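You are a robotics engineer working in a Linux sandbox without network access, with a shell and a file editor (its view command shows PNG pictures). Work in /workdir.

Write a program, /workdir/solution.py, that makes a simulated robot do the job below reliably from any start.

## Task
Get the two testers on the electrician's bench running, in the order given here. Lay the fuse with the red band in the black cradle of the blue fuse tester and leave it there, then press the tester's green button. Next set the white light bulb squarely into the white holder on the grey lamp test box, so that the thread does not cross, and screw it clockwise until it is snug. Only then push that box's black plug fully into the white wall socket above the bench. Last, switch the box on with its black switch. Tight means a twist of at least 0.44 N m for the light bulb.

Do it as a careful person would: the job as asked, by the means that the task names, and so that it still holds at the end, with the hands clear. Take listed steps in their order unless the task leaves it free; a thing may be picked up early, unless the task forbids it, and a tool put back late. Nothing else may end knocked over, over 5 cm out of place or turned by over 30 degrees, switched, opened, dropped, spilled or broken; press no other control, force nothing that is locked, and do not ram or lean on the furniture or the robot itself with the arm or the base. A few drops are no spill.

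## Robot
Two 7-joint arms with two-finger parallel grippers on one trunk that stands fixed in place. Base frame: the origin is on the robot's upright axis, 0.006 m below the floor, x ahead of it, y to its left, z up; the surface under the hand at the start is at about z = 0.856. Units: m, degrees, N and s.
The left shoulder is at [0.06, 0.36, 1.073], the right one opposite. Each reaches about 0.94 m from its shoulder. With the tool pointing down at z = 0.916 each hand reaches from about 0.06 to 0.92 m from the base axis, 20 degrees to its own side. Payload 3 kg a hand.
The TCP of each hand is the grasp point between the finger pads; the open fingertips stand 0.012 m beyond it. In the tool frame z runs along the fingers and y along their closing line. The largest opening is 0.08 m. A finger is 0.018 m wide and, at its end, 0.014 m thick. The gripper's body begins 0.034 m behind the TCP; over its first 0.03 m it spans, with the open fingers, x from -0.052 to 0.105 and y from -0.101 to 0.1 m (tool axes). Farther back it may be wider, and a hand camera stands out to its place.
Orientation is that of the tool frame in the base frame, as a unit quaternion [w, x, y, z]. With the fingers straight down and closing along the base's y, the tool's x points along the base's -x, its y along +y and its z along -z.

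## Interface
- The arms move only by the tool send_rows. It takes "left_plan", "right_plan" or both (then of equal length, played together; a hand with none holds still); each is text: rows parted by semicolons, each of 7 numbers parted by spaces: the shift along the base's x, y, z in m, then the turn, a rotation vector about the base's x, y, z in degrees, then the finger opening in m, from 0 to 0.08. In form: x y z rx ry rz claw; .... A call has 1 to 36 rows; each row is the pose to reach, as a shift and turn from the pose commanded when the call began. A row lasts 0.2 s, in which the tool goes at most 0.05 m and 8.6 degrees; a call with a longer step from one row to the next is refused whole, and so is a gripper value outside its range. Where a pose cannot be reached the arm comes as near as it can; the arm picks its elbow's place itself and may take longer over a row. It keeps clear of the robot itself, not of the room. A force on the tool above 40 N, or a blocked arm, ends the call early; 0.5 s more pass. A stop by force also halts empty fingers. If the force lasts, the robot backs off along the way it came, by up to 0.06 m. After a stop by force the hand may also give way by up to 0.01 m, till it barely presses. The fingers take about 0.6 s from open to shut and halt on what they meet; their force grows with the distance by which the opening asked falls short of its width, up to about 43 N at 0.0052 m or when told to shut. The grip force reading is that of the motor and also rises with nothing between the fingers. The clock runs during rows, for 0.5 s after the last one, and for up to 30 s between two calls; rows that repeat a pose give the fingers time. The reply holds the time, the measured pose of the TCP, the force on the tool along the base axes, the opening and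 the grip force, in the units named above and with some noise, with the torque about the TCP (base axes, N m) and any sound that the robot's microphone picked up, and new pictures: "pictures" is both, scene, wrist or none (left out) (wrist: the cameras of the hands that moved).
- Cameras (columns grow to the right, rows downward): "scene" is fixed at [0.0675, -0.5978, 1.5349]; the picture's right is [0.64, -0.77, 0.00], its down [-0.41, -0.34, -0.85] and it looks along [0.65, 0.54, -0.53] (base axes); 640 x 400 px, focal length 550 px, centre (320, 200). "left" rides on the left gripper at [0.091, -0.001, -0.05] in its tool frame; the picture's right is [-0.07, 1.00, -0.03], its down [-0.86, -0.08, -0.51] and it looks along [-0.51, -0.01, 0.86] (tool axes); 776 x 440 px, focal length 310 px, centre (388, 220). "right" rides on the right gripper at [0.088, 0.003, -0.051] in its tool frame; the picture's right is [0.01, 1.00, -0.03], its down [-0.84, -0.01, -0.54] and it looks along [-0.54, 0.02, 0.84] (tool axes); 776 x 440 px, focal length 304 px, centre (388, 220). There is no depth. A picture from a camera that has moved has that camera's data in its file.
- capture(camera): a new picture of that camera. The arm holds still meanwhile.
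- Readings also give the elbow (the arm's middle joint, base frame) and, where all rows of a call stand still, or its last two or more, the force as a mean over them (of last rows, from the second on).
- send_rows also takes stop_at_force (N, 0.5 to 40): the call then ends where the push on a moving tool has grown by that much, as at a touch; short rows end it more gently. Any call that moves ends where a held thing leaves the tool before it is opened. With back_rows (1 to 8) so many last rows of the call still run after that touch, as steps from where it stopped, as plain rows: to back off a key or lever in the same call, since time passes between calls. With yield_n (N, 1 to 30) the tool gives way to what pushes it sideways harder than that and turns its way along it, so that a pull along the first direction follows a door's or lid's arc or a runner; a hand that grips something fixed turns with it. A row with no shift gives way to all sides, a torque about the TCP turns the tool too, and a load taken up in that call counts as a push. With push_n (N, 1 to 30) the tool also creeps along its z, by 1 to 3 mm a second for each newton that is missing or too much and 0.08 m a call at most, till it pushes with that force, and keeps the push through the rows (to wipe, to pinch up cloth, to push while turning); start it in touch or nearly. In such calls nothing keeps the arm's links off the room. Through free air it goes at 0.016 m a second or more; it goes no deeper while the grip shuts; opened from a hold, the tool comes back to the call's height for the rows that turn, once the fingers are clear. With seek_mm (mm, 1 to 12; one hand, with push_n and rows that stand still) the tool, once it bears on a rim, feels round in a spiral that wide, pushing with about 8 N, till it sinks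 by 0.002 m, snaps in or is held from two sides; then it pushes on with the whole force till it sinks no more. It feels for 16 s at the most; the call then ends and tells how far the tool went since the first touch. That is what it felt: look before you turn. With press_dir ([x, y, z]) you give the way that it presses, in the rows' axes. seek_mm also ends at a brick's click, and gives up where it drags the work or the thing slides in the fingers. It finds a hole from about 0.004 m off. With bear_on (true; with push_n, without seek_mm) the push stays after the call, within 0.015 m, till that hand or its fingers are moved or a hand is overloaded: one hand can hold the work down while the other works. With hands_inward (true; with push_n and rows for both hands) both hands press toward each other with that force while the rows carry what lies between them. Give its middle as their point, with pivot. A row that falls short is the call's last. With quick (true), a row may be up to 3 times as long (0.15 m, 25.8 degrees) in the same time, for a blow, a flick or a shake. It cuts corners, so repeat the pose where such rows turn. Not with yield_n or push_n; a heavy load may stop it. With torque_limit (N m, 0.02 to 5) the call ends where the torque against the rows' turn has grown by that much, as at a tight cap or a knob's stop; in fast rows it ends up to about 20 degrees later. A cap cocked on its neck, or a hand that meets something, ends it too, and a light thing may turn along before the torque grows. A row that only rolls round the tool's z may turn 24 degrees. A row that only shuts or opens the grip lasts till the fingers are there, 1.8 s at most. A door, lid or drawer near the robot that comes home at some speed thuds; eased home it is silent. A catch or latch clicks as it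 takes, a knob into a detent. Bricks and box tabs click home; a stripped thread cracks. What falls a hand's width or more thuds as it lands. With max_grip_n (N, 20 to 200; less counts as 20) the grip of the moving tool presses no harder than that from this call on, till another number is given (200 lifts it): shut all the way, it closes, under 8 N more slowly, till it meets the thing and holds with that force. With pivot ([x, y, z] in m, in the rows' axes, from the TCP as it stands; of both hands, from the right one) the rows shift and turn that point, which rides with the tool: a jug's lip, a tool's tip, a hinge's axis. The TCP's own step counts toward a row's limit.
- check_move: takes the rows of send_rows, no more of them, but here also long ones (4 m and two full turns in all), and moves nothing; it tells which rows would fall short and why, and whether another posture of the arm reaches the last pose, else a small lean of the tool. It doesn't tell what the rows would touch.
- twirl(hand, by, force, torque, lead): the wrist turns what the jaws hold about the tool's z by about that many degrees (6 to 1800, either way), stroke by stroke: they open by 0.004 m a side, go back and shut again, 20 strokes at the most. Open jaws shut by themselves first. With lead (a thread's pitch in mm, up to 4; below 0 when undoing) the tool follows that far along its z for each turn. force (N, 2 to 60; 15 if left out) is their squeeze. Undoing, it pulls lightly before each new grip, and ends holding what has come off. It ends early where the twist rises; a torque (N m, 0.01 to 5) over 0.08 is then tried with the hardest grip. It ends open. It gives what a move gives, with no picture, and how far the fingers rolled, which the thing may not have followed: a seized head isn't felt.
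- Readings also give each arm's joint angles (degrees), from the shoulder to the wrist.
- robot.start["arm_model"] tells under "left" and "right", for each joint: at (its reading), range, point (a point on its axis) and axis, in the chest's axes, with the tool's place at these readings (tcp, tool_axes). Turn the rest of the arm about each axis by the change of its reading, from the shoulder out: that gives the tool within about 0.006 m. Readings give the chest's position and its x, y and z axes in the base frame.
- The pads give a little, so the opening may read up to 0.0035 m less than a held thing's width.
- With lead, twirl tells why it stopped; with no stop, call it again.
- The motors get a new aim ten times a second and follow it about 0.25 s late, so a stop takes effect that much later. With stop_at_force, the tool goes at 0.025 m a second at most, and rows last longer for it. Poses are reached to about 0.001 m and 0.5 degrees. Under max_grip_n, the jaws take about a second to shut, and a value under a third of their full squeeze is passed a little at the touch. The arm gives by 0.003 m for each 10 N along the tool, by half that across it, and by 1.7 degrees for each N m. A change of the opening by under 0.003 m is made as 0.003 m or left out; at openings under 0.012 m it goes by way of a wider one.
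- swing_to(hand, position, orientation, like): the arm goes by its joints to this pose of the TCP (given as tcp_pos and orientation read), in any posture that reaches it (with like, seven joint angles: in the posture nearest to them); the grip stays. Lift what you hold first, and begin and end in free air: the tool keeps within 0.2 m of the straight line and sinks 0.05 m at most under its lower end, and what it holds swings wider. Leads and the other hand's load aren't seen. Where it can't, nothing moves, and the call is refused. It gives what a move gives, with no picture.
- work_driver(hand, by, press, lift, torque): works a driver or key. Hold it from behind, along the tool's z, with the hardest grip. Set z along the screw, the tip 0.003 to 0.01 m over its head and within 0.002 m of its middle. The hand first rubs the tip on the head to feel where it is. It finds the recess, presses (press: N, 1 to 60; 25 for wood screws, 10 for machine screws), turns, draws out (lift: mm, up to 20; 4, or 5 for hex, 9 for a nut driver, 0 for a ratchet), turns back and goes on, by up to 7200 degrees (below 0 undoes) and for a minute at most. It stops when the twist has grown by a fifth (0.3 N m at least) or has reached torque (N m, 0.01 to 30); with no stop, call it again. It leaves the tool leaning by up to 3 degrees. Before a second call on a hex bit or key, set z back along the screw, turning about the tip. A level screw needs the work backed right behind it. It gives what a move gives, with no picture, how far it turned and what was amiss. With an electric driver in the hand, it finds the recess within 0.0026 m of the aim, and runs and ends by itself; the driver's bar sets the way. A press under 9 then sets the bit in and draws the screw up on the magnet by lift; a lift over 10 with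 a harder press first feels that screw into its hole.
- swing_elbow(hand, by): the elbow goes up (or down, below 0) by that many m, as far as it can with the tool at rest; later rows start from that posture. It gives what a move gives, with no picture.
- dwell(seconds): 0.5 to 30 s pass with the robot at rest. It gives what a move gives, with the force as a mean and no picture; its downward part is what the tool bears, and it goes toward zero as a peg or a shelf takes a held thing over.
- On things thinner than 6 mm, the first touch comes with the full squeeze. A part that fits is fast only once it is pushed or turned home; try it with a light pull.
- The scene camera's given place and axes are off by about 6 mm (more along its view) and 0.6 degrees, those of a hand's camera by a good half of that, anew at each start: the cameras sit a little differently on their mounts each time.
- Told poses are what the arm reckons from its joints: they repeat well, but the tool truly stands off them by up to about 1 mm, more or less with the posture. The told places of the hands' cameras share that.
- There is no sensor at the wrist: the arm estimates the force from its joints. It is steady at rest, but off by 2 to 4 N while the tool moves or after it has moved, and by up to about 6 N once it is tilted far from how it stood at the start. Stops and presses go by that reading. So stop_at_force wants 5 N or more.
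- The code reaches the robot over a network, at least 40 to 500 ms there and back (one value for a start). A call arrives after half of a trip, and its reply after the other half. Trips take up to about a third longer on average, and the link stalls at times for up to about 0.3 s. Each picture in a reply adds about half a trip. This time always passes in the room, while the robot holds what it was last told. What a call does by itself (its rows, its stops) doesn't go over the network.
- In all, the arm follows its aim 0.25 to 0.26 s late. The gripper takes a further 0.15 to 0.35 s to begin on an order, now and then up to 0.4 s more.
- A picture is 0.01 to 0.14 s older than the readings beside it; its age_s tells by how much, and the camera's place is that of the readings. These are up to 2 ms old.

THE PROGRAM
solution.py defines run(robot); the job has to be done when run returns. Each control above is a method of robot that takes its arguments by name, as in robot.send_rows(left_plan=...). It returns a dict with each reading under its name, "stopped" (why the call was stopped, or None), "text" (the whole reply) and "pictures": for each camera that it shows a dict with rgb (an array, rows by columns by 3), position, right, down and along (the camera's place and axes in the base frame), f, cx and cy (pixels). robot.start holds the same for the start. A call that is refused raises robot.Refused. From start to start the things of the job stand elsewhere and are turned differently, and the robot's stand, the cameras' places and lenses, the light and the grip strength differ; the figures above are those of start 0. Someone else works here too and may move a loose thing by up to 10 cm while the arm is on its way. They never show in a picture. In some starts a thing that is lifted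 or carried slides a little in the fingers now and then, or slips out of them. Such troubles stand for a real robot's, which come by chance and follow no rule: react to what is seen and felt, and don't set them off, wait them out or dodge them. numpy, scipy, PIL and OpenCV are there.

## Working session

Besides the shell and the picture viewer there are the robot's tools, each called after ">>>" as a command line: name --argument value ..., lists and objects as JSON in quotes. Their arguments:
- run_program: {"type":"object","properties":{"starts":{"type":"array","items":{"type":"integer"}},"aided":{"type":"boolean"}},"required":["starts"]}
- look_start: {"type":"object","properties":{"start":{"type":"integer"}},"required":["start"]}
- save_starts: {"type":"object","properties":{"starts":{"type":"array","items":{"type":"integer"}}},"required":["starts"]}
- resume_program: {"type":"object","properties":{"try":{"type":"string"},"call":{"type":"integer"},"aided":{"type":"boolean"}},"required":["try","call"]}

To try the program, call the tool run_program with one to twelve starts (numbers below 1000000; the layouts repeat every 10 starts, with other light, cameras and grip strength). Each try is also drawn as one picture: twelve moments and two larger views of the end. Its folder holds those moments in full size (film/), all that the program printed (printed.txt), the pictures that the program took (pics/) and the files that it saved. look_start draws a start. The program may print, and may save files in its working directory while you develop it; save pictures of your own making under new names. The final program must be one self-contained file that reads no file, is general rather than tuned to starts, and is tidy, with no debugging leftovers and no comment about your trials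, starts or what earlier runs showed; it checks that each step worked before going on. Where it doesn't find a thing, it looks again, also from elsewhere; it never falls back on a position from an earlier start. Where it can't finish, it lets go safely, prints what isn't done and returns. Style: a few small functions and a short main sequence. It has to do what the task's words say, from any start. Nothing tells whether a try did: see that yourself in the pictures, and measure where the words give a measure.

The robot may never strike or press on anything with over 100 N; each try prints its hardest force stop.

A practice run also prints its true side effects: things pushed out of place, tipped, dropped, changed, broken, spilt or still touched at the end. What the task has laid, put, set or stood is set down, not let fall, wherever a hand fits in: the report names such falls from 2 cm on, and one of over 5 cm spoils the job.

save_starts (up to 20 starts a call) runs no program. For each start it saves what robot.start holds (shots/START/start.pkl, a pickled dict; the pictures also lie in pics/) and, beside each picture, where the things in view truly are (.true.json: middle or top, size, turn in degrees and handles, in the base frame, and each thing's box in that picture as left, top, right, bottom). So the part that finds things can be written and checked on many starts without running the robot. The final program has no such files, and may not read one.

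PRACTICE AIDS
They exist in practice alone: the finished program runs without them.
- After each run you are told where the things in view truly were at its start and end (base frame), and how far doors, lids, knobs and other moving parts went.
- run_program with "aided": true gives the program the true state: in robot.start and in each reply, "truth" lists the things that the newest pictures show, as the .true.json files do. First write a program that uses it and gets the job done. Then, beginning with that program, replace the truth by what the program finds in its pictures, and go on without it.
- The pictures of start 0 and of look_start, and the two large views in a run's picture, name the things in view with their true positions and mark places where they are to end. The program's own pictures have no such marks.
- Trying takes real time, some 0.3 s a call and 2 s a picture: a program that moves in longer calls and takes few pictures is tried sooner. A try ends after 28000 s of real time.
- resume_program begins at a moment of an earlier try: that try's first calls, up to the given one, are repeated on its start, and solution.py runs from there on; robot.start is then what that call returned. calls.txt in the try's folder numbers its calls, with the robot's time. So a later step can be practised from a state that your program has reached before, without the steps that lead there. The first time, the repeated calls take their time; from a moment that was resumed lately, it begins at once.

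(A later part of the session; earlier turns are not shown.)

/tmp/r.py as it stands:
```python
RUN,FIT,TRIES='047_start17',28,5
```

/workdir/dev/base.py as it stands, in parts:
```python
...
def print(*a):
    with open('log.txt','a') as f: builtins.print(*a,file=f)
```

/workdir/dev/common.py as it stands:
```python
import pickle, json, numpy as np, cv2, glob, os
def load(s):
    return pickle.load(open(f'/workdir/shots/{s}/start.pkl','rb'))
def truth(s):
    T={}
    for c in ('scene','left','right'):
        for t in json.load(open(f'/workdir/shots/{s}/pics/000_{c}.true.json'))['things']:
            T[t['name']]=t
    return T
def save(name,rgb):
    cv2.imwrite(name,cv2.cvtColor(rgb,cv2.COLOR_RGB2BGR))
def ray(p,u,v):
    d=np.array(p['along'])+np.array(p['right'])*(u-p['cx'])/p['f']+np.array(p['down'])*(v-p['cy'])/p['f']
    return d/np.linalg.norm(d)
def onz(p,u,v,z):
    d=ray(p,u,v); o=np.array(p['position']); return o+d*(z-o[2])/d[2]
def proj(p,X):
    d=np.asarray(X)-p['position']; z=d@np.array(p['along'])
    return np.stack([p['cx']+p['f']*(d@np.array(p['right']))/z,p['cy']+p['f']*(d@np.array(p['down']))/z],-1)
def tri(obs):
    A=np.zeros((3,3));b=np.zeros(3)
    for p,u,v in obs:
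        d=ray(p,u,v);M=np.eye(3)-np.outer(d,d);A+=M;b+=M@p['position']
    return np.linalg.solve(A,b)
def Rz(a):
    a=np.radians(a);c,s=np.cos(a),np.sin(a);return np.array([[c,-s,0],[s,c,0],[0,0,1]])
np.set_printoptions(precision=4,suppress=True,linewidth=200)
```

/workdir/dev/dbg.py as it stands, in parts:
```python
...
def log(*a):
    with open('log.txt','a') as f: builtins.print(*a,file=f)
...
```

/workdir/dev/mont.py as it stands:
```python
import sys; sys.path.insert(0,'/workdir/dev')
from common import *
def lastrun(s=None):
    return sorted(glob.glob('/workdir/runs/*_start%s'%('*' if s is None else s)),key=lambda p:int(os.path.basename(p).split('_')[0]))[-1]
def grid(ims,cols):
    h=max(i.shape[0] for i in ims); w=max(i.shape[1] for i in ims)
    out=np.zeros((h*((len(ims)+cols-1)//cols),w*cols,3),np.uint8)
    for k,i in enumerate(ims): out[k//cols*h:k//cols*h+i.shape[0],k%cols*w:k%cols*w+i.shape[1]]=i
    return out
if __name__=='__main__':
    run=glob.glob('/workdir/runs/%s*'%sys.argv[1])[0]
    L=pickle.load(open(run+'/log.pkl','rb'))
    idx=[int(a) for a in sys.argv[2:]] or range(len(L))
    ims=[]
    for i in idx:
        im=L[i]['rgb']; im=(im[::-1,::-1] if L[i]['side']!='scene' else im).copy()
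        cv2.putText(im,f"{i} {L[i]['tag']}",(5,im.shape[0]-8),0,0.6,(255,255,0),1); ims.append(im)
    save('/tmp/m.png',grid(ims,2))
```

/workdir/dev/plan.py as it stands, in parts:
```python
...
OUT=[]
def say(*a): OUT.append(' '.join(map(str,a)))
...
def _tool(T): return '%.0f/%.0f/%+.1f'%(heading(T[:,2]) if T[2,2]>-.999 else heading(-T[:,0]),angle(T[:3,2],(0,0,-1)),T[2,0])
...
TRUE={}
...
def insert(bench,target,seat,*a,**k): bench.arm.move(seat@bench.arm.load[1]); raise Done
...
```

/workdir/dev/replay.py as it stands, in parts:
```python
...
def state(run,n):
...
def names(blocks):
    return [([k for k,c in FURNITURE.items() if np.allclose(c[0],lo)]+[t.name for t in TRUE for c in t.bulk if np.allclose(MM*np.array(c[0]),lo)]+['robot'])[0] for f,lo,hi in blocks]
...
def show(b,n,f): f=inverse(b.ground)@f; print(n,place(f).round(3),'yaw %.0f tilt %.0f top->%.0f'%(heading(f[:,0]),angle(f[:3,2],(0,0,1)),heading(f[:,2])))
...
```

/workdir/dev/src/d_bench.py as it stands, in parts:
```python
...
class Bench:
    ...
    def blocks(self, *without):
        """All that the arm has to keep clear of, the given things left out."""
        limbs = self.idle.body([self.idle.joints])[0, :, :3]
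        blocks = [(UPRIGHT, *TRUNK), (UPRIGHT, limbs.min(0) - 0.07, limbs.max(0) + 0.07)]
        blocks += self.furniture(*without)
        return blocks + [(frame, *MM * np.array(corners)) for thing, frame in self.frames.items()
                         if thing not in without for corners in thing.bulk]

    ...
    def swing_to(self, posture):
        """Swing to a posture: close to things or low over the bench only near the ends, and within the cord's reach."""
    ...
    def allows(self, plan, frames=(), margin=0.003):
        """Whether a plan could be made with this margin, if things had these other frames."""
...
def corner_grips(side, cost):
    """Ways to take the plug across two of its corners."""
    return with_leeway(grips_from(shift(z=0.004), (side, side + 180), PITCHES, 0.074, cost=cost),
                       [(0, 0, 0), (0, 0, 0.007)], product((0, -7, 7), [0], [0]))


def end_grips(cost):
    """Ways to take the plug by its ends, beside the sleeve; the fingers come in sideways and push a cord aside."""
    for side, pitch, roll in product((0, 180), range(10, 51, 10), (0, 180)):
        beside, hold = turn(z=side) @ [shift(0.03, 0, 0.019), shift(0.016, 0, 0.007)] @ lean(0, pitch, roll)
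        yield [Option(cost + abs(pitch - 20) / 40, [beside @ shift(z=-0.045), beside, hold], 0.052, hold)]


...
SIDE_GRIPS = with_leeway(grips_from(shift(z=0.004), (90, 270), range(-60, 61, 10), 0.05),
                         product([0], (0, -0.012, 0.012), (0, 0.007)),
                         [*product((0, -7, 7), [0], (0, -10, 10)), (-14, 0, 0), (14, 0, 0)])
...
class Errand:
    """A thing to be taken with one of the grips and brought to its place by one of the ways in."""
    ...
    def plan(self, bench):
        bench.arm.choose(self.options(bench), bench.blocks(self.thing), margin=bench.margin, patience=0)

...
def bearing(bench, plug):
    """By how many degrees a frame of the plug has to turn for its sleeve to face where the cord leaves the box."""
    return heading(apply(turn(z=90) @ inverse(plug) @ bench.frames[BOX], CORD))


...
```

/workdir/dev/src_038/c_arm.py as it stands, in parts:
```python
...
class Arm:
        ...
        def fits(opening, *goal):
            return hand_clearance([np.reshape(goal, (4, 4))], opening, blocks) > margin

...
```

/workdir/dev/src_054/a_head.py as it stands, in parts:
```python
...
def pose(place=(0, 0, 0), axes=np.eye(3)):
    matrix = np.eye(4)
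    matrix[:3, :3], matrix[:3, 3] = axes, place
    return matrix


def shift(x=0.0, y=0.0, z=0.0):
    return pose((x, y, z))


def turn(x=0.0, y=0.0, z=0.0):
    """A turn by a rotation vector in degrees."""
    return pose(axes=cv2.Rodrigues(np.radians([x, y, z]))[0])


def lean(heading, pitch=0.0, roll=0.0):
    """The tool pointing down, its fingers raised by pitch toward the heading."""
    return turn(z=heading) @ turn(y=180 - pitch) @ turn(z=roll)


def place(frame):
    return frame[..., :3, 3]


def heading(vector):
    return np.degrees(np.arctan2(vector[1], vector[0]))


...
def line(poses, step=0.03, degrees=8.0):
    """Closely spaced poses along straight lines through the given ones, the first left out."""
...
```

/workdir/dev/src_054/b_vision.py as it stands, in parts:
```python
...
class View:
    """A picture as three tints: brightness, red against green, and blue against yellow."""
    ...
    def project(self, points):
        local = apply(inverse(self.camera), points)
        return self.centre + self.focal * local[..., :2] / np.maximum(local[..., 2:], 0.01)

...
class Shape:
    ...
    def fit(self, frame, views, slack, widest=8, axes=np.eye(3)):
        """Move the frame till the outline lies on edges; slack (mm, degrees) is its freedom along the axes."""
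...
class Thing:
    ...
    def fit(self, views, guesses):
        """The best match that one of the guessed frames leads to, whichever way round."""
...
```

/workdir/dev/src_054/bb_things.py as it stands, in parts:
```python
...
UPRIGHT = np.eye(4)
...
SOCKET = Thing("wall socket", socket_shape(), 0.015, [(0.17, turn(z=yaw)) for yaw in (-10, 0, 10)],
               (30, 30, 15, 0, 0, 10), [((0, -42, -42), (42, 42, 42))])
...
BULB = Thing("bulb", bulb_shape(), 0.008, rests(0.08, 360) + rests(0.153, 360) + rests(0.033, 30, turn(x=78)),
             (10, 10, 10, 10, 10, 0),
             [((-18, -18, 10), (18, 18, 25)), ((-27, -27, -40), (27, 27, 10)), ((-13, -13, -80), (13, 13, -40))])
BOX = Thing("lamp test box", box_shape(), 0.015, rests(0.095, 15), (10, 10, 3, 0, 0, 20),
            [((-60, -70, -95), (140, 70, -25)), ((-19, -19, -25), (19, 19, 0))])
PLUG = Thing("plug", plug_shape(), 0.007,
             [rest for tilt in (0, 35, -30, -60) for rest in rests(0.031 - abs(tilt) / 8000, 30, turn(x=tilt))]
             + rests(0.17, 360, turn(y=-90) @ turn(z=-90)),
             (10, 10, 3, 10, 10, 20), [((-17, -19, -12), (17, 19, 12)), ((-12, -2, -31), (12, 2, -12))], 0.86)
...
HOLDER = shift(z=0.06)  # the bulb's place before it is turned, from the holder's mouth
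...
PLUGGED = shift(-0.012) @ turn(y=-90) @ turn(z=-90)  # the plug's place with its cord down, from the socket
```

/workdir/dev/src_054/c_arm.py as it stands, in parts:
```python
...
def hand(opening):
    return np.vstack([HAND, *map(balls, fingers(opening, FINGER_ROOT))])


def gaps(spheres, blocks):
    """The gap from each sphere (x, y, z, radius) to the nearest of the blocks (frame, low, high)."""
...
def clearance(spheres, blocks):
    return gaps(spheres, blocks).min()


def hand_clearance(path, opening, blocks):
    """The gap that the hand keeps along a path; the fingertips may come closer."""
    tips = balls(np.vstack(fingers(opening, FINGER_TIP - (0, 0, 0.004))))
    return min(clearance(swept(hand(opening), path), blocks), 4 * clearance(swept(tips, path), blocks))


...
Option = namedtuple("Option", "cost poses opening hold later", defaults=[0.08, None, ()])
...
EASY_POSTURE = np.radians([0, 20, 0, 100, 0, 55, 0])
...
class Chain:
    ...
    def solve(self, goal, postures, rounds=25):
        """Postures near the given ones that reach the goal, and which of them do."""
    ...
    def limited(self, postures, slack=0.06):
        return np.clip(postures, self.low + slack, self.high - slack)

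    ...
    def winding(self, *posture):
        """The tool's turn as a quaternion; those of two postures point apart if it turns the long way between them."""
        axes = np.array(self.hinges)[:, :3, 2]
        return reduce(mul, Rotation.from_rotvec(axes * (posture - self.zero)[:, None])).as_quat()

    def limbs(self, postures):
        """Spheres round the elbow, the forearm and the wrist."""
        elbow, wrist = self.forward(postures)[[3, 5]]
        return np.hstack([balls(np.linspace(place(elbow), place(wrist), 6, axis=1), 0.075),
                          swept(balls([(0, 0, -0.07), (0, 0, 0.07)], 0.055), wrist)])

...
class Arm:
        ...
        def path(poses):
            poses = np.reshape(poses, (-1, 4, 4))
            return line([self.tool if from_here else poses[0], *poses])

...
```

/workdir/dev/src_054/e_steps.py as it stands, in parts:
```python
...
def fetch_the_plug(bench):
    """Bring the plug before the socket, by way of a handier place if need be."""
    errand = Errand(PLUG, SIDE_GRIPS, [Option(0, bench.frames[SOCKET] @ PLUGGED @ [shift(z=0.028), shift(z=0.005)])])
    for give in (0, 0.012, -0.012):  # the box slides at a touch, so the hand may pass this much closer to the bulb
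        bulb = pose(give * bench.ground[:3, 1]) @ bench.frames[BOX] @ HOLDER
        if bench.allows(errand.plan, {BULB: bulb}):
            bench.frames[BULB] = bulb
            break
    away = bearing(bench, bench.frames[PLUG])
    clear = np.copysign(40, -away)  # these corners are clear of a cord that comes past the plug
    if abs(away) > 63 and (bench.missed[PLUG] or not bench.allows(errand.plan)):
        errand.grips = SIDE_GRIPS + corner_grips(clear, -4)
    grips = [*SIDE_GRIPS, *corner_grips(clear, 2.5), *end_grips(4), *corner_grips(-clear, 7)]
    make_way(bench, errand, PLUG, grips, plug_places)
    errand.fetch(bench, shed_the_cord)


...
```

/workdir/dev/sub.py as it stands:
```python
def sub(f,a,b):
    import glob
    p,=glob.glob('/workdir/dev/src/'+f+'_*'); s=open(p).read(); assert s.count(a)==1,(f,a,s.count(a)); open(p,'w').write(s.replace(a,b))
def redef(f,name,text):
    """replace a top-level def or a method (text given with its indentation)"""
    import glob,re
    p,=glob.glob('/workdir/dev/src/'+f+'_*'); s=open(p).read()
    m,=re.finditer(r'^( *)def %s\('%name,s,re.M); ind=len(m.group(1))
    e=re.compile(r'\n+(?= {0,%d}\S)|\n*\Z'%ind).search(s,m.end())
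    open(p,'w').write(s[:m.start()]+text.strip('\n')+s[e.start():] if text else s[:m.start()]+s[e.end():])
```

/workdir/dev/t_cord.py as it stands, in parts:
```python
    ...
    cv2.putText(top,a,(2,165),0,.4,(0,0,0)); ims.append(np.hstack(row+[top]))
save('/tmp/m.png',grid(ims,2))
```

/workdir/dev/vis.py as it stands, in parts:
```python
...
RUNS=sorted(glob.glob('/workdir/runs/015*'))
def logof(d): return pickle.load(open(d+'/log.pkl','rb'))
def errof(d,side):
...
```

View /workdir/runs/056_start17/film.png

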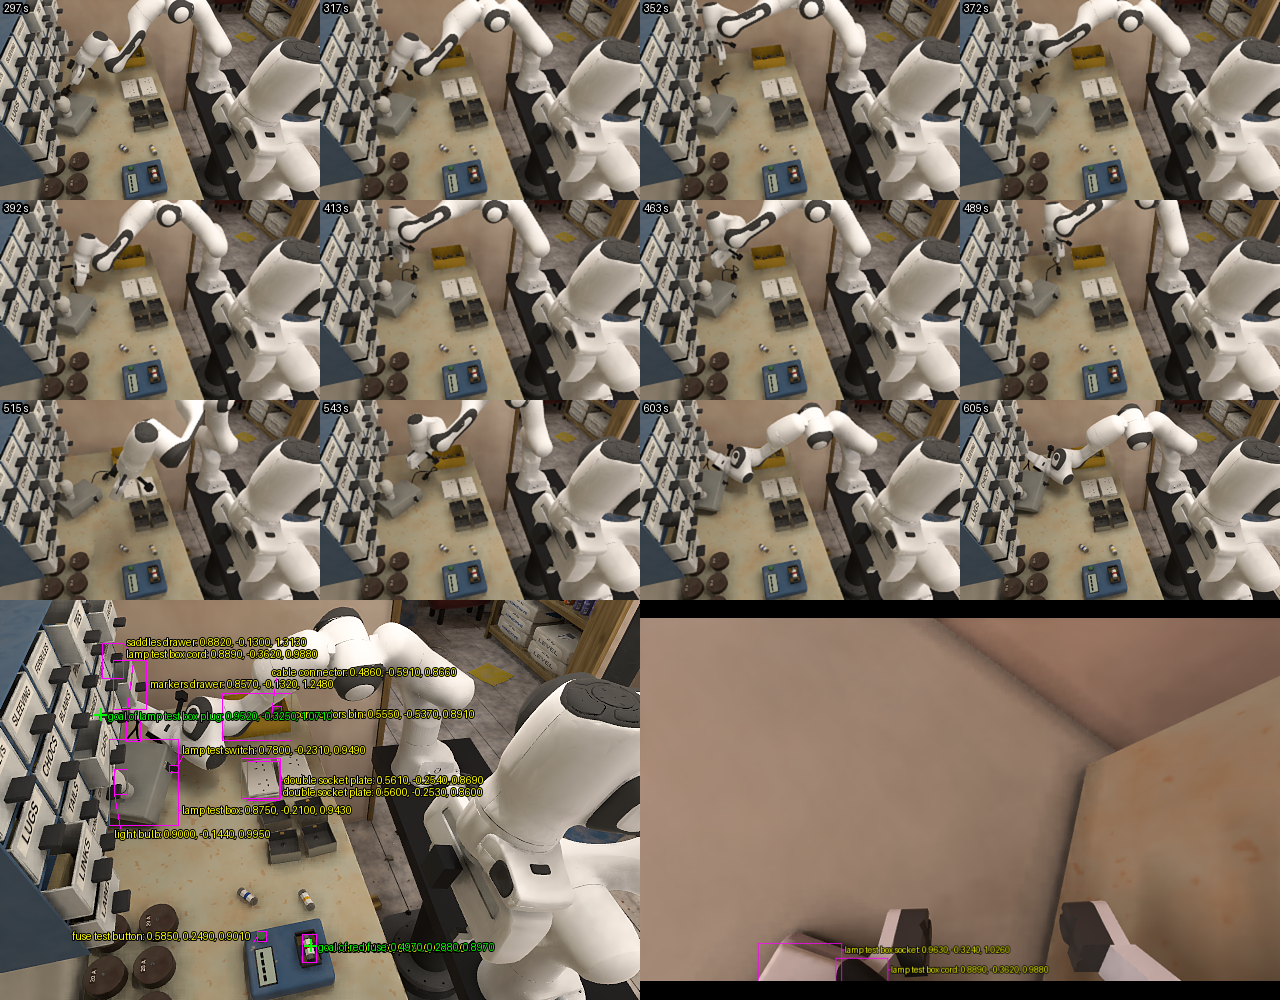

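```bash
cd /workdir && ls shots | tr '\n' ' '; cat > /tmp/t.py <<'E'
import sys; sys.path.insert(0,'/workdir/dev')
from replay import *
import plan
for run,n in (('047_start17',28),('047_start27',27),('044_start7',28)):
    b,F=state(run,n); b.frames[BULB]=b.frames[BOX]@HOLDER; ch=b.arm.chain; bl=b.blocks(PLUG); N=names(bl)
    print(run,F[n][:2],place(b.ground).round(3),'%.0f'%heading(b.ground[:,0])); show(b,'plug',b.frames[PLUG])
    if run.endswith('17'): print(np.degrees([ch.low,ch.high]).round(), b.arm.robot.start['arm_model']['right']['range'])
    home=b.frames[SOCKET]@PLUGGED
    seeds=EASY_POSTURE + np.radians([70, 40, 110, 40, 170, 70, 200]) * np.random.default_rng(1).uniform(-1, 1, (300, 7))
    for roll in (0,180):
      for pitch in (-10,0,10,20,30,40):
        hold=shift(.016,0,.007)@lean(0,pitch,roll); out=[]
        for T in (b.frames[PLUG]@hold,home@hold,home@shift(z=.028)@hold):
            S,ok=ch.solve(T,seeds,40); S=S[ok]; h=[hand_clearance([T],.05,[x]) for x in bl]
            S=[s for s in S if clearance(ch.limbs([s]),bl)>.006]
            if not S: out.append('unreach %.0f%s'%(1000*min(h),N[np.argmin(h)][:4])); continue
            sl=np.array([np.minimum(s-ch.low,ch.high-s) for s in S]); i=sl.min(1).argmax()
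            out.append('sl%.0f@%d %s %.0f%s'%(np.degrees(sl[i].min()),sl[i].argmin()+1,np.degrees(S[i]).round().astype(int).tolist() if len(out)!=1 else '',1000*min(h),N[np.argmin(h)][:6]))
        print(' ',roll,pitch,*out,sep=' | ')
E
python3 /tmp/t.py | sed 's/, /,/g'
```

```text
0 1 10 1020 1022 11 12 123457 13 14 15 16 17 18 19 2 21 23 24 26 27 28 3 31 33 34 36 37 38 4 48 5 500025 58 6 7 777774 8 9 999999 047_start17 ('fit','plug') [ 0.952 -0.325  0.856] 3
plug [-0.038  0.067  0.032] yaw -22 tilt 15 top->173
[[-118.  -95. -135.    6. -164.  -33. -209.]
 [ 118.   95.  135.  163.  164.  150.  119.]] [[-164.0,164.0],[-99.0,99.0],[-164.0,164.0],[6.0,174.0],[-164.0,164.0],[-33.0,179.0],[-209.0,119.0]]
  | 0 | -10 | unreach -21wall | sl19@5  37wall s | sl14@5 [-39,60,57,76,150,21,-110] 57parts 
  | 0 | 0 | unreach 1wall | unreach 39wall | unreach 67wall
  | 0 | 10 | sl30@2 [8,65,-1,49,-10,43,32] 16lamp t | sl7@5  37wall s | sl4@5 [39,57,-52,78,-160,25,-66] 65wall s
  | 0 | 20 | sl35@2 [9,60,-3,62,-20,27,43] 15lamp t | sl35@5  34wall s | sl30@5 [41,61,-58,75,-134,19,-85] 62wall s
  | 0 | 30 | sl36@2 [8,59,-3,66,-43,18,64] 6bench | sl43@2  30wall s | sl45@5 [29,49,-34,78,-119,33,-118] 59wall s
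  | 0 | 40 | sl34@2 [19,61,-23,67,-50,7,84] -14bench | sl43@2  28wall s | sl49@2 [14,46,-9,78,-115,51,-134] 48wall s
  | 180 | -10 | unreach -35back | sl19@5  37wall s | sl14@5 [-39,60,56,76,150,21,71] 57parts 
  | 180 | 0 | unreach -23wall | unreach 39wall | unreach 67wall
  | 180 | 10 | sl30@2 [7,65,0,49,-11,43,-147] -28wall s | sl7@5  37wall s | sl4@5 [40,58,-53,77,-160,25,115] 65wall s
  | 180 | 20 | sl35@2 [8,60,-2,62,-21,27,-137] -22wall s | sl34@5  34wall s | sl29@7 [39,57,-52,76,-135,22,90] 62wall s
  | 180 | 30 | sl36@2 [8,59,-4,66,-42,17,-117] -9wall s | sl41@5  24wall s | sl45@5 [29,49,-34,78,-119,33,62] 52wall s
  | 180 | 40 | sl36@2 [6,59,-2,64,-76,16,-86] -23lamp t | sl43@2  13wall s | sl48@2 [16,47,-12,77,-113,49,46] 41wall s
047_start27 ('fit','plug') [ 0.952 -0.324  0.847] 3
plug [-0.039  0.067  0.032] yaw -23 tilt 16 top->175
  | 0 | -10 | unreach -16wall | sl18@5  37wall s | sl13@5 [-39,62,58,76,151,22,-112] 57parts 
  | 0 | 0 | unreach 6wall | unreach 39wall | unreach 67wall
  | 0 | 10 | sl31@2 [8,64,-1,52,-10,39,34] 15lamp t | sl8@5  37wall s | sl5@5 [42,61,-57,77,-159,24,-62] 65wall s
  | 0 | 20 | sl35@2 [9,60,-3,63,-22,24,46] 14lamp t | sl35@2  34wall s | sl31@5 [41,62,-58,75,-133,19,-85] 62wall s
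  | 0 | 30 | sl35@2 [8,60,-4,66,-47,16,69] 4bench | sl43@2  30wall s | sl45@2 [29,50,-33,78,-119,34,-118] 59wall s
  | 0 | 40 | sl31@2 [23,64,-30,68,-45,4,86] -16bench | sl42@2  28wall s | sl48@2 [14,47,-8,77,-115,51,-134] 48wall s
  | 180 | -10 | unreach -32back | sl18@5  37wall s | sl13@5 [-41,64,61,75,151,20,65] 57parts 
  | 180 | 0 | unreach -26wall | unreach 39wall | unreach 67wall
  | 180 | 10 | sl31@2 [8,64,-2,52,-8,39,-147] -30wall s | sl8@5  37wall s | sl5@5 [39,57,-51,78,-159,26,112] 65wall s
  | 180 | 20 | sl35@2 [8,60,-3,63,-22,25,-134] -24wall s | sl35@2  34wall s | sl29@5 [36,55,-48,77,-135,24,87] 62wall s
  | 180 | 30 | sl35@2 [8,60,-4,66,-47,16,-111] -6wall s | sl41@2  24wall s | sl45@2 [29,50,-34,78,-118,34,63] 52wall s
  | 180 | 40 | sl35@2 [6,60,-3,64,-80,16,-80] -24lamp t | sl42@2  13wall s | sl48@2 [13,47,-7,77,-116,52,45] 41wall s
044_start7 ('fit','plug') [ 0.952 -0.324  0.841] 5
plug [-0.037  0.068  0.032] yaw -24 tilt 16 top->171
  | 0 | -10 | unreach -18wall | sl25@5  37wall s | sl19@5 [-42,68,65,74,145,18,-115] 57parts 
  | 0 | 0 | unreach 4wall | unreach 39wall | unreach 67wall
  | 0 | 10 | sl30@2 [8,65,-1,52,-10,39,33] 16lamp t | sl4@5  37wall s | unreach 65wall
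  | 0 | 20 | sl34@2 [9,61,-3,62,-23,24,45] 15lamp t | sl31@5  34wall s | sl27@5 [44,66,-63,74,-137,17,-75] 62wall s
  | 0 | 30 | sl35@2 [8,60,-4,65,-48,16,69] 3bench | sl42@5  30wall s | sl42@5 [29,51,-34,78,-122,33,-114] 59wall s
  | 0 | 40 | sl31@2 [23,64,-30,67,-46,4,86] -16bench | sl42@2  28wall s | sl47@5 [15,48,-11,78,-117,49,-131] 48wall s
  | 180 | -10 | unreach -34back | sl25@5  37wall s | sl19@5 [-42,67,64,74,145,18,66] 57parts 
  | 180 | 0 | unreach -24wall | unreach 39wall | unreach 67wall
  | 180 | 10 | sl30@2 [9,65,-2,52,-9,39,-147] -28wall s | sl4@5  37wall s | unreach 65wall
  | 180 | 20 | sl34@2 [9,61,-3,62,-23,24,-135] -22wall s | sl31@7  34wall s | sl24@5 [37,57,-49,77,-140,24,93] 62wall s
  | 180 | 30 | sl35@2 [8,60,-4,65,-48,16,-111] -7wall s | sl41@5  24wall s | sl43@2 [31,52,-38,78,-120,31,68] 52wall s
  | 180 | 40 | sl34@2 [4,61,1,63,-85,17,-80] -25lamp t | sl42@2  13wall s | sl47@2 [16,48,-13,78,-116,48,49] 41wall s
```

```bash
cd /workdir && cat > /tmp/t.py <<'E'
import sys; sys.path.insert(0,'/workdir/dev')
from replay import *
import plan
B=[]
for run,n in (('047_start17',28),('047_start27',27),('044_start7',28)):
    b,F=state(run,n); b.frames[BULB]=b.frames[BOX]@HOLDER; B.append((b,b.blocks(PLUG),names(b.blocks(PLUG))))
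    show(b,'box',b.frames[BOX])
R=[]
for pitch,sx,sz,dz,dy in product((15,20,25,30,35),(-14,-10,-7,0,7,10,14),(-10,0,10),(0.007,0.003),(0,)):
    poses=[shift(0.03,0,0.019),shift(0.016,0,dz)]@lean(0,pitch,180)@turn(sx,0,sz); poses=[poses[0]@shift(z=-.045),*poses]
    g=[]
    for b,bl,N in B:
        P=b.frames[PLUG]@np.array(line([poses[0],*poses],.01)); h=[hand_clearance(P,.054,[x]) for x in bl]; h2=[hand_clearance(P[-1:],.054,[x]) for x in bl]
        g.append((min(h),N[np.argmin(h)][:6],min(h2),N[np.argmin(h2)][:6]))
    R.append((min(x[2] for x in g),pitch,sx,sz,dz,g))
for m,*k,g in sorted(R,reverse=True)[:12]: print(k,['%.0f %s / %.0f %s'%(1000*a,b,1000*c,d) for a,b,c,d in g])
E
python3 /tmp/t.py
```

```text
box [-0.078  0.275  0.095] yaw -120 tilt 0 top->0
box [-0.079  0.274  0.095] yaw -120 tilt 0 top->0
box [-0.071  0.276  0.095] yaw -122 tilt 0 top->0
[20, -10, -10, 0.007] ['-8 drawer / 2 back w', '-6 drawer / 2 wall s', '-6 back w / 3 back w']
[20, -10, -10, 0.003] ['-8 drawer / 1 back w', '-6 drawer / 2 wall s', '-6 back w / 2 lamp t']
[30, 14, 10, 0.007] ['-9 wall s / 1 wall s', '-4 wall s / 5 wall s', '-6 wall s / 3 wall s']
[35, 14, 10, 0.007] ['0 wall s / 2 lamp t', '1 lamp t / 1 lamp t', '-0 lamp t / -0 lamp t']
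[30, 10, 10, 0.007] ['-10 wall s / -0 wall s', '-5 wall s / 4 wall s', '-7 wall s / 2 wall s']
[20, -14, -10, 0.007] ['-10 back w / -0 back w', '-5 back w / 3 lamp t', '-8 back w / 1 back w']
[30, 14, 10, 0.003] ['-9 wall s / -0 wall s', '-4 wall s / 4 wall s', '-6 wall s / 2 wall s']
[35, 14, 0, 0.007] ['-6 wall s / 1 lamp t', '-1 wall s / -1 lamp t', '-3 wall s / -1 lamp t']
[30, 7, 10, 0.007] ['-11 wall s / -1 wall s', '-6 wall s / 3 wall s', '-8 wall s / 1 wall s']
[20, -7, -10, 0.007] ['-10 drawer / 1 wall s', '-7 drawer / -1 wall s', '-6 drawer / 1 wall s']
[30, 10, 10, 0.003] ['-10 wall s / -1 wall s', '-5 wall s / 3 wall s', '-7 wall s / 1 wall s']
[20, -7, -10, 0.003] ['-10 drawer / 1 wall s', '-7 drawer / -1 wall s', '-6 drawer / 1 wall s']
```

```bash
cd /workdir
python3 - <<'E' && (python3 dev/jit.py 047_start17:28 3 & python3 dev/jit.py 047_start27:27 3; wait; dev/pp plug 4 14 24 34 | sed 's/<[^>]*>//g') | cut -c1-250
import sys; sys.path.insert(0,'dev')
from sub import *
redef('d','end_grips','''
def end_grips(side, cost):
    """Ways to take the plug by its ends, beside the sleeve; the fingers come in sideways and push a cord aside."""
    grips = []
    for pitch, roll in product((-40, -30, -20, 20, 30, 40), (0, 180)):
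        spots = turn(z=side) @ shift(0.0165, 0, 0.003 + pitch / 6000) @ [shift(0.014, 0, 0.012), UPRIGHT]
        beside, hold = spots @ lean(0, pitch, roll)
        grips.append([Option(cost + abs(pitch) / 40, [beside @ shift(z=-0.045), beside, hold], 0.052, hold)])
    return grips
''')
sub('e','''    clear = np.copysign(40, -away)  # these corners are clear of a cord that comes past the plug
''','''    corner, side = (40, 0) if away < 0 else (-40, 180)  # these are clear of a cord that comes past the plug
''')
sub('e','''SIDE_GRIPS + corner_grips(clear, -4)''','''SIDE_GRIPS + corner_grips(corner, -4) + end_grips(side, -4)''')
sub('e','''[*SIDE_GRIPS, *corner_grips(clear, 2.5), *end_grips(4), *corner_grips(-clear, 7)]''','''SIDE_GRIPS + corner_grips(corner, 2.5) + end_grips(side, 3.5) + corner_grips(-corner, 7)''')
E
```

```text
047_start27 [c-3.5 -12/36/-0.6>-17/90/-0.0 gap8/39 o52 0s] shed -18 62/59/+0.3 4s
047_start17 [c-3.5 -13/35/-0.6>-17/90/-0.0 gap3/39 o52 0s] shed -19 62/60/+0.3 7s
047_start27 [c-3.5 -9/34/-0.5>-17/90/-0.0 gap10/39 o52 0s] shed -15 63/58/+0.3 3s
047_start17 [c-3.5 -10/33/-0.5>-17/90/-0.0 gap10/39 o52 0s] shed -16 63/59/+0.3 6s
047_start27 [c4.2 -16/43/-0.7>-61/43/-0.7 gap9/14 o52 0s] put plug [-0.11 -0.02] -68 [c-3.2 -61/43/+0.7>-27/90/+0.0 gap11/30 o52 0s] shed -17 -25/45/-0.3 9s
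047_start17 [c4.2 -16/42/-0.7>-46/42/-0.7 gap10/15 o52 0s] put plug [-0.11  0.01] -52 [c-2.9 -9/1/-0.0>15/89/-0.6 gap17/22 o74 1s] shed -29 -38/21/-0.2 7s
ok  4 plug [c8.0 6/30/-0.4>-24/30/-0.4 gap19/34 o74 0s]  put plug [-0.11  0.01] -16 [c-3.5 34/29/+0.3>-15/90/+0.0 gap16/39 o52 1s] shed -65 -40/48/+0.4  calls 48 10s
ok  14 plug [c8.0 6/30/-0.4>-24/30/-0.4 gap19/34 o74 0s]  put plug [-0.11  0.01] -16 [c-3.5 34/29/+0.3>-15/90/+0.0 gap16/39 o52 1s] shed -65 -40/48/+0.4  calls 52 11s
ok  24 plug [c8.0 6/30/-0.4>-24/30/-0.4 gap19/34 o74 0s]  put plug [-0.11  0.01] -16 [c-3.5 34/29/+0.3>-15/90/+0.0 gap16/39 o52 1s] shed -65 -40/48/+0.4  calls 48 10s
ok  34 plug [c8.0 6/30/-0.4>-24/30/-0.4 gap19/34 o74 0s]  put plug [-0.11  0.01] -16 [c-3.5 34/29/+0.3>-15/90/+0.0 gap16/39 o52 1s] shed -65 -40/48/+0.4  calls 49 10s
```

```bash
cd /workdir && cat > /tmp/t.py <<'E'
import sys; sys.path.insert(0,'/workdir/dev')
from replay import *
import plan
for run,n in (('047_start17',28),('044_start7',28)):
    b,F=state(run,n); b.frames[BULB]=b.frames[BOX]@HOLDER; ch=b.arm.chain; bl=b.blocks(PLUG); N=names(bl)
    home=b.frames[SOCKET]@PLUGGED; print(run)
    seeds=np.random.default_rng(1).uniform(ch.low,ch.high,(1500,7))
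    for pitch in (15,20,25,30):
        hold=shift(.0165,0,.003+pitch/6000)@lean(0,pitch,0); P=b.frames[PLUG]; ref=None
        for nm,T in (('pre',P@shift(.014,0,.012)@hold@shift(z=-.045)),('pick',P@hold),('sock',home@hold),('sock28',home@shift(z=.028)@hold)):
            S,ok=ch.solve(T,seeds,40); S=S[ok]; S=S[gaps(ch.limbs(S),bl).min(1)>.006]
            if ref is None: ref=ch.winding(*np.radians([9,60,-3,62,-20,27,43]))
            W=np.array([ch.winding(*s)@ref>0 for s in S]); out=[]
            for c in (True,False):
                Q=S[W==c]
                if not len(Q): out.append('-'); continue
                sl=np.minimum(Q-ch.low,ch.high-Q); i=sl.min(1).argmax()
                out.append('n%d sl%.0f@%d %s'%(len(Q),np.degrees(sl[i].min()),sl[i].argmin()+1,np.degrees(Q[i]).round().astype(int).tolist()))
            print(' ',pitch,nm,*out,sep=' | ')
E
python3 /tmp/t.py | sed 's/, /,/g'
```

```text
047_start17
  | 15 | pre | n432 sl41@2 [8,54,-1,63,-14,36,36] | -
  | 15 | pick | n423 sl33@2 [8,62,-1,56,-15,35,37] | -
  | 15 | sock | n11 sl4@6 [31,79,-54,66,36,-29,114] | n279 sl23@5 [38,72,-66,61,-141,12,-67]
  | 15 | sock28 | - | n289 sl16@5 [41,61,-57,75,-148,20,-72]
  | 20 | pre | n416 sl43@2 [9,52,-2,69,-21,28,43] | -
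  | 20 | pick | n430 sl35@2 [8,60,-2,61,-21,27,43] | -
  | 20 | sock | n47 sl10@6 [34,85,-60,60,61,-23,98] | n249 sl35@2 [32,60,-48,66,-129,19,-97]
  | 20 | sock28 | n16 sl4@6 [40,79,-60,77,44,-29,114] | n283 sl31@5 [43,64,-62,74,-133,17,-81]
  | 25 | pre | n408 sl45@2 [8,50,-3,73,-31,22,52] | -
  | 25 | pick | n413 sl36@2 [8,59,-3,64,-30,22,52] | -
  | 25 | sock | - | n251 sl41@2 [25,54,-34,69,-123,27,-114]
  | 25 | sock28 | n45 sl7@2 [44,88,-68,71,70,-20,100] | n255 sl40@2 [37,55,-48,77,-124,25,-103]
  | 30 | pre | n390 sl45@2 [8,50,-3,75,-45,18,65] | -
  | 30 | pick | n252 sl36@2 [8,59,-4,66,-42,17,63] | -
  | 30 | sock | - | n291 sl44@5 [18,51,-20,70,-120,36,-126]
  | 30 | sock28 | - | n264 sl45@2 [30,50,-36,79,-118,33,-117]
044_start7
  | 15 | pre | n419 sl41@2 [8,54,-2,66,-16,32,38] | -
  | 15 | pick | n417 sl32@2 [8,63,-2,58,-16,31,38] | -
  | 15 | sock | - | n236 sl18@5 [38,73,-66,62,-146,14,-62]
  | 15 | sock28 | - | n238 sl13@5 [42,64,-59,75,-151,21,-66]
  | 20 | pre | n411 sl43@2 [9,52,-3,71,-24,25,46] | -
  | 20 | pick | n425 sl34@2 [8,61,-3,62,-23,24,45] | -
  | 20 | sock | n60 sl9@6 [34,86,-62,63,51,-24,109] | n238 sl32@5 [33,63,-51,65,-132,19,-90]
  | 20 | sock28 | - | n251 sl27@2 [44,68,-65,73,-137,16,-72]
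  | 25 | pre | n406 sl44@2 [8,51,-3,74,-35,19,57] | -
  | 25 | pick | n413 sl34@2 [8,61,-4,65,-33,19,55] | -
  | 25 | sock | - | n268 sl38@2 [27,57,-37,68,-125,26,-109]
  | 25 | sock28 | n59 sl9@6 [42,86,-64,72,61,-24,105] | n255 sl37@2 [38,58,-51,77,-127,24,-97]
  | 30 | pre | n394 sl44@2 [8,51,-4,75,-50,16,71] | -
  | 30 | pick | n198 sl35@2 [8,60,-4,65,-47,16,68] | -
  | 30 | sock | - | n277 sl42@2 [20,53,-23,70,-122,34,-122]
  | 30 | sock28 | - | n265 sl43@5 [31,52,-38,78,-121,31,-112]
```

```bash
cd /workdir && cat > dev/jit2.py <<'E'
"""python3 dev/jit2.py BASE:fit RUN:fit count : like jit, with the plug's frame from a resumed run"""
import sys; sys.path.insert(0,'/workdir/dev')
from replay import *
run,n=sys.argv[1].split(':'); run2,n2=sys.argv[2].split(':'); r=np.random.default_rng(0)
P=pickle.load(open(glob.glob('/workdir/runs/%s*'%run2)[0]+'/fits.pkl','rb'))[int(n2)][2]
for k in range(int(sys.argv[3])):
    b,F=state(run,int(n)); u=lambda s:r.uniform(-s,s,3)*(k>0)
    b.frames[PLUG]=TRUE[PLUG]=pose(u(.005)*(1,1,0))@P@turn(*u(6))
    if not k: show(b,'plug',P); print('bearing %.0f'%bearing(b,P),'x,y rise',np.degrees(np.arcsin(P[2,:2])).round())
    b.frames[BULB]=b.frames[BOX]@HOLDER; b.arm.robot.w=.04; b.arm.robot.swing_to('right',0,0,np.degrees(b.arm.joints)); OUT.clear(); t=time.time()
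    try: fetch_the_plug(b)
    except Failed as e: say('FAILED',e)
    print(run2,*[o for o in OUT if o[0]!='<'],'%.0fs'%(time.time()-t),np.degrees(b.arm.joints).round(),flush=True)
E
python3 dev/jit2.py 047_start17:28 056:4 4 | cut -c1-260
```

```text
plug [-0.086 -0.009  0.028] yaw -66 tilt 47 top->62
bearing -69 x,y rise [ 33. -29.]
056 [c3.8 -54/33/-0.1>-114/33/-0.1 gap8/13 o50 0s] put plug [-0.22  0.01] -126 [c-3.2 143/30/+0.1>33/90/+0.0 gap22/14 o52 0s] shed -66 143/30/+0.1 8s [  35.   64.  -59.   82.  157.   68. -205.]
056 [c4.3 -46/35/-0.2>-91/35/-0.2 gap11/17 o50 0s] put plug [-0.22  0.01] -119 [c-3.2 154/22/-0.1>33/90/-0.0 gap36/14 o52 0s] shed -9 -13/35/+0.4 8s [ -1.  46.  -4.  77. 128.  50. -46.]
056 [c5.2 -62/36/-0.0>-1/41/-0.6 gap7/18 o50 1s] put plug [-0.09 -0.02] -83 [c-3.2 -40/20/+0.3>-12/103/+0.6 gap26/36 o74 0s] shed -7 -44/57/+0.4 7s [  35.   54.  -42.   82. -144.   44.   54.]
056 [c6.2 -43/32/-0.2>-103/32/-0.2 gap11/16 o50 1s] put plug [-0.22  0.01] -126 [c-3.2 138/34/+0.1>33/90/+0.0 gap13/14 o52 0s] shed -67 138/34/+0.1 9s [  35.   64.  -59.   82.  157.   68. -205.]
```

```bash
cd /workdir && cat > /tmp/t.py <<'E'
import sys; sys.path.insert(0,'/workdir/dev')
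from replay import *
import plan
for run,n in (('047_start17',28),('044_start7',28)):
    b,F=state(run,n); b.frames[BULB]=b.frames[BOX]@HOLDER; ch=b.arm.chain; bl=b.blocks(PLUG); N=names(bl)
    ch.high[1]=np.radians(99)
    home=b.frames[SOCKET]@PLUGGED; print(run)
    seeds=np.radians([36,82,-60,65,50,-25,105])+np.random.default_rng(1).uniform(-.5,.5,(1500,7))
    ref=ch.winding(*np.radians([9,60,-3,62,-20,27,43]))
    for pitch in (10,15,20,25,30):
        hold=shift(.0165,0,.003+pitch/6000)@lean(0,pitch,0); out=[]
        for d in (0,.014,.028):
            S,ok=ch.solve(home@shift(z=d)@hold,ch.limited(seeds),40); Q=S[ok]
            Q=Q[[ch.winding(*s)@ref>0 for s in Q]] if len(Q) else Q
            if not len(Q): out.append('-'); continue
            sl=np.minimum(Q-ch.low,ch.high-Q); i=sl.min(1).argmax(); c=[clearance(ch.limbs(Q[i:i+1]),[x]) for x in bl]
            out.append('sl%.0f@%d %s %.0f%s'%(np.degrees(sl[i].min()),sl[i].argmin()+1,np.degrees(Q[i]).round().astype(int).tolist(),1000*min(c),N[np.argmin(c)][:6]))
        print(' ',pitch,*out,sep=' | ')
E
python3 /tmp/t.py | sed 's/, /,/g'
```

```text
047_start17
  | 10 | - | - | -
  | 15 | sl4@6 [32,80,-55,66,36,-29,115] 6bench | - | -
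  | 20 | sl11@7 [36,87,-65,63,56,-22,108] 10bench | sl7@6 [38,82,-62,71,48,-26,112] 7bench | sl4@6 [40,80,-60,77,44,-29,115] 6bench
  | 25 | - | sl6@6 [29,85,-51,41,99,-27,49] -14lamp t | sl12@2 [43,87,-67,70,72,-21,96] 0lamp t
  | 30 | - | - | -
044_start7
  | 10 | - | - | -
  | 15 | - | - | -
  | 20 | sl9@7 [34,86,-62,63,51,-24,110] 8bench | sl5@6 [37,83,-60,70,44,-28,114] 6bench | -
  | 25 | - | sl11@2 [37,88,-62,57,82,-22,82] -16lamp t | sl10@6 [43,87,-66,73,59,-23,109] 9bench
  | 30 | - | - | sl3@6 [31,88,-57,37,117,-30,38] -18lamp t
```

```bash
cd /workdir && cat > /tmp/t.py <<'E'
import sys; sys.path.insert(0,'/workdir/dev')
from replay import *
import plan
b,F=state('047_start17',28); b.frames[BULB]=b.frames[BOX]@HOLDER; b.arm.chain.low[5]=np.radians(-20)
ways=[Option(0, b.frames[SOCKET] @ PLUGGED @ [shift(z=0.028), shift(z=0.005)])]
for roll in eval(sys.argv[1]):
  for dx in (0,-.01,-.02,-.03):
    out=[]
    for dy in (-.02,0,.02):
      for dyaw in (-12,0,12):
        z=max(.031*np.cos(np.radians(roll))+.0095*abs(np.sin(np.radians(roll))),0)
        b.frames[PLUG]=b.ground@shift(-.038+dx,.067+dy,z)@turn(z=-22+dyaw)@turn(y=-roll); s=''
        for nm,G in (('e',end_grips(0,0)),('c',corner_grips(40,0))):
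            e=Errand(PLUG,G,ways)
            s+=nm.upper() if b.allows(e.plan,margin=.008) else nm if b.allows(e.plan) else '.'
        out.append(s)
      out.append('|')
    print('roll %3d dx %3.0f'%(roll,dx*1000),*out,flush=True)
E
(python3 /tmp/t.py '(-15,0,16)' > /tmp/a.txt & python3 /tmp/t.py '(28,40,55)' > /tmp/b.txt; wait); cat /tmp/a.txt /tmp/b.txt
```

```text
roll -15 dx   0 .. .. .. | .. .. .. | .. .. .. |
roll -15 dx -10 .. .. .. | .. .. .. | .c .. .. |
roll -15 dx -20 .C .. .. | .c .. .c | .c .. .. |
roll -15 dx -30 .C .c .c | .c .c .c | .. .. .. |
roll   0 dx   0 .c .. .. | .c .c .c | .. .. .. |
roll   0 dx -10 .c .C .C | .. .. .c | .. .. .. |
roll   0 dx -20 .c .C .C | .. .c .c | .. .. .. |
roll   0 dx -30 .c .C .C | .. .. .C | .. .. .. |
roll  16 dx   0 .. .. .c | .. .. .. | .. .. .. |
roll  16 dx -10 .. .. .C | .. .. .. | .. .. .. |
roll  16 dx -20 .. .. .C | .. .. .. | .. .. .. |
roll  16 dx -30 .. .. .C | .. .. .c | .. .. .. |
roll  28 dx   0 .. .. .C | .. .. .. | .. .. .. |
roll  28 dx -10 .. .. .C | .. .. .. | .. .. .. |
roll  28 dx -20 .. .. .C | .. .. .. | .. .. .. |
roll  28 dx -30 .. .. .C | .. .. .c | .. .. .. |
roll  40 dx   0 .. .. .c | .. .. .. | .. .. .. |
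roll  40 dx -10 .. .. ec | .. .. e. | .. .. .. |
roll  40 dx -20 .. E. Ec | .. .. .. | .. .. .. |
roll  40 dx -30 .. Ec eC | .. .. .c | .. .. .. |
roll  55 dx   0 .. .. E. | .. .. e. | .. .. .. |
roll  55 dx -10 .. e. E. | .. .. e. | .. .. .. |
roll  55 dx -20 e. E. e. | .. .. e. | .. .. .. |
roll  55 dx -30 e. e. e. | .. .. .. | .. .. .. |
```

```bash
cd /workdir && cat > dev/crop.py <<'E'
"""python3 dev/crop.py HALF RUN fit.. -> /tmp/m.png, crops round the fitted thing, brightened"""
import sys; sys.path.insert(0,'/workdir/dev')
from vis import *
ims=[]; H=int(sys.argv[1])
for a in sys.argv[2:]:
    if 'start' in a: d=glob.glob('/workdir/runs/%s*'%a)[0]; L=pickle.load(open(d+'/log.pkl','rb')); F=pickle.load(open(d+'/fits.pkl','rb')); continue
    for k,c in F[int(a)][3]:
        u,v=View(L[k],c).project(place(F[int(a)][2])); im=cv2.getRectSubPix(np.ascontiguousarray(L[k]['rgb']),(2*H,int(1.5*H)),(float(u),float(v)))
        im=np.uint8(255*(im/255)**.6); im=cv2.resize(im[::-1,::-1] if L[k]['down'][2]>0 or (abs(L[k]['down'][2])<.3 and L[k]['down'][0]>0) else im,(400,300),interpolation=cv2.INTER_CUBIC)
        cv2.putText(im,f"#{a} p{k}",(5,290),0,0.5,(255,255,0),1); ims.append(im)
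save('/tmp/m.png',grid(ims,min(3,len(ims))))
E
python3 dev/crop.py 190 056_start17 0 047_start27 27 && echo ok
```

```text
ok
```

View /tmp/m.png

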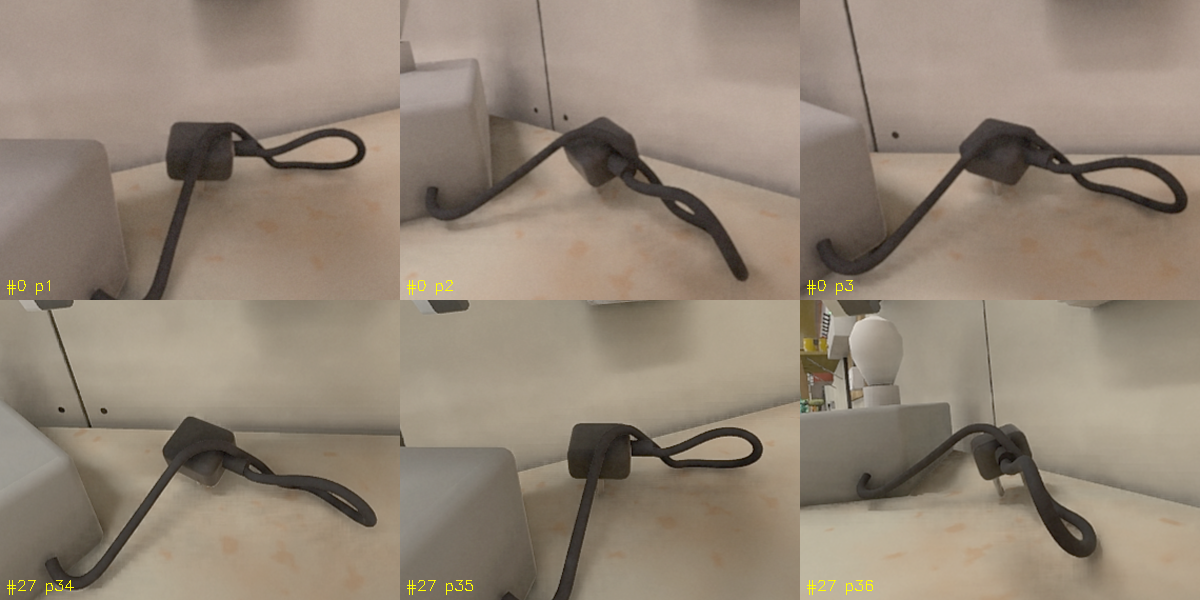

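```bash
cd /workdir && cat > /tmp/t.py <<'E'
import sys; sys.path.insert(0,'/workdir/dev')
from replay import *
import plan
b,F=state(sys.argv[1],int(sys.argv[2])); b.frames[BULB]=b.frames[BOX]@HOLDER; ch=b.arm.chain; bl=b.blocks(PLUG); N=names(bl); P=b.frames[PLUG]; home=b.frames[SOCKET]@PLUGGED
seeds=np.random.default_rng(1).uniform(ch.low,ch.high,(120,7)); R=[]
def sol(T):
    S,ok=ch.solve(T,seeds,30); S=S[ok]
    if not len(S): return S,S,S
    return S,np.minimum(S-ch.low,ch.high-S).min(1),gaps(ch.limbs(S),bl).min(1)
for side,pitch,sx in product((30,40,50,210,220,230),range(-40,41,10),(-14,-7,0,7,14)):
    hold=shift(z=.008)@lean(side,pitch)@turn(x=sx); path=line([P@hold@shift(z=-.03),P@hold@shift(z=-.03),P@hold],.01)
    h=[hand_clearance(path,.07,[x]) for x in bl]
    if min(h)<-.012: continue
    S,sl,c=sol(P@hold); k=(sl>.15)&(c>.005) if len(S) else []
    if not np.any(k): continue
    i=np.flatnonzero(k)[S[k,3].argmax()]
    Q,sq,cq=sol(home@shift(z=.01)@hold); k2=[j for j in range(len(Q)) if cq[j]>.005 and any(ch.winding(*Q[j])@ch.winding(*s)>0 for s in S[k][:5])]
    h2=hand_clearance([home@hold],.06,bl); o=np.argsort(h)[:2]
    R.append((min(h),'%d %d %d %s'%(side,pitch,sx,plan._tool(P@hold)),['%.0f %s'%(1000*h[j],N[j][:6]) for j in o],'q4 %.0f'%np.degrees(S[i,3]),plan._tool(home@hold),'sock sl %.0f gap %.0f'%(np.degrees(sq[k2].max()),1000*h2) if k2 else 'no'))
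for m,*r in sorted(R,reverse=True)[:22]: print(*r)
E
python3 /tmp/t.py 047_start17 28
```

```text
230 -40 14 42/51/+0.8 ['5 lamp t', '21 bench'] q4 70 -13/129/+0.6 sock sl 9 gap -46
230 -20 14 43/32/+0.5 ['4 lamp t', '12 wall s'] q4 57 1/114/+0.7 sock sl 19 gap -2
50 30 -14 42/42/-0.7 ['4 lamp t', '8 bench'] q4 68 -5/122/-0.7 sock sl 16 gap -18
230 -30 14 42/42/+0.7 ['4 lamp t', '19 wall s'] q4 65 -5/122/+0.7 sock sl 17 gap -18
220 -10 14 41/24/+0.4 ['1 back w', '5 lamp t'] q4 52 5/107/+0.6 sock sl 13 gap 1
230 -10 14 46/22/+0.4 ['1 wall s', '4 back w'] q4 41 8/107/+0.8 sock sl 9 gap 1
40 20 -14 36/34/-0.5 ['0 lamp t', '5 wall s'] q4 65 -3/113/-0.6 sock sl 13 gap -2
220 -20 14 36/34/+0.5 ['0 lamp t', '7 wall s'] q4 64 -3/113/+0.6 sock sl 23 gap -2
30 20 -14 30/35/-0.6 ['0 lamp t', '19 wall s'] q4 69 -7/112/-0.5 sock sl 12 gap -2
30 10 -7 19/24/-0.4 ['-0 lamp t', '3 wall s'] q4 59 -2/101/-0.5 sock sl 8 gap 21
210 -10 7 19/24/+0.4 ['-0 lamp t', '3 back w'] q4 59 -2/101/+0.5 sock sl 12 gap 21
220 -40 14 33/53/+0.8 ['-2 lamp t', '19 bench'] q4 74 -20/126/+0.5 no
210 -20 14 30/35/+0.6 ['-2 wall s', '0 lamp t'] q4 69 -7/112/+0.5 sock sl 23 gap -2
30 10 -14 35/26/-0.4 ['-3 wall s', '7 lamp t'] q4 57 2/107/-0.5 sock sl 13 gap 1
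220 -10 7 23/23/+0.4 ['-3 lamp t', '4 back w'] q4 57 0/102/+0.6 sock sl 13 gap 21
210 -10 14 35/26/+0.4 ['-5 wall s', '1 back w'] q4 57 2/107/+0.5 sock sl 16 gap 1
50 30 -7 31/42/-0.7 ['-5 lamp t', '8 bench'] q4 72 -12/117/-0.7 sock sl 13 gap 0
230 -30 7 31/42/+0.7 ['-5 lamp t', '27 wall s'] q4 70 -12/117/+0.7 sock sl 26 gap 0
30 30 -14 27/45/-0.7 ['-5 lamp t', '2 bench'] q4 75 -16/117/-0.4 sock sl 10 gap -2
210 -30 14 27/45/+0.7 ['-5 lamp t', '6 wall s'] q4 75 -16/117/+0.4 sock sl 25 gap -2
40 30 -14 34/43/-0.7 ['-5 lamp t', '5 bench'] q4 72 -11/120/-0.6 sock sl 14 gap -10
220 -30 14 34/43/+0.7 ['-5 lamp t', '12 wall s'] q4 71 -11/120/+0.6 sock sl 26 gap -10
```

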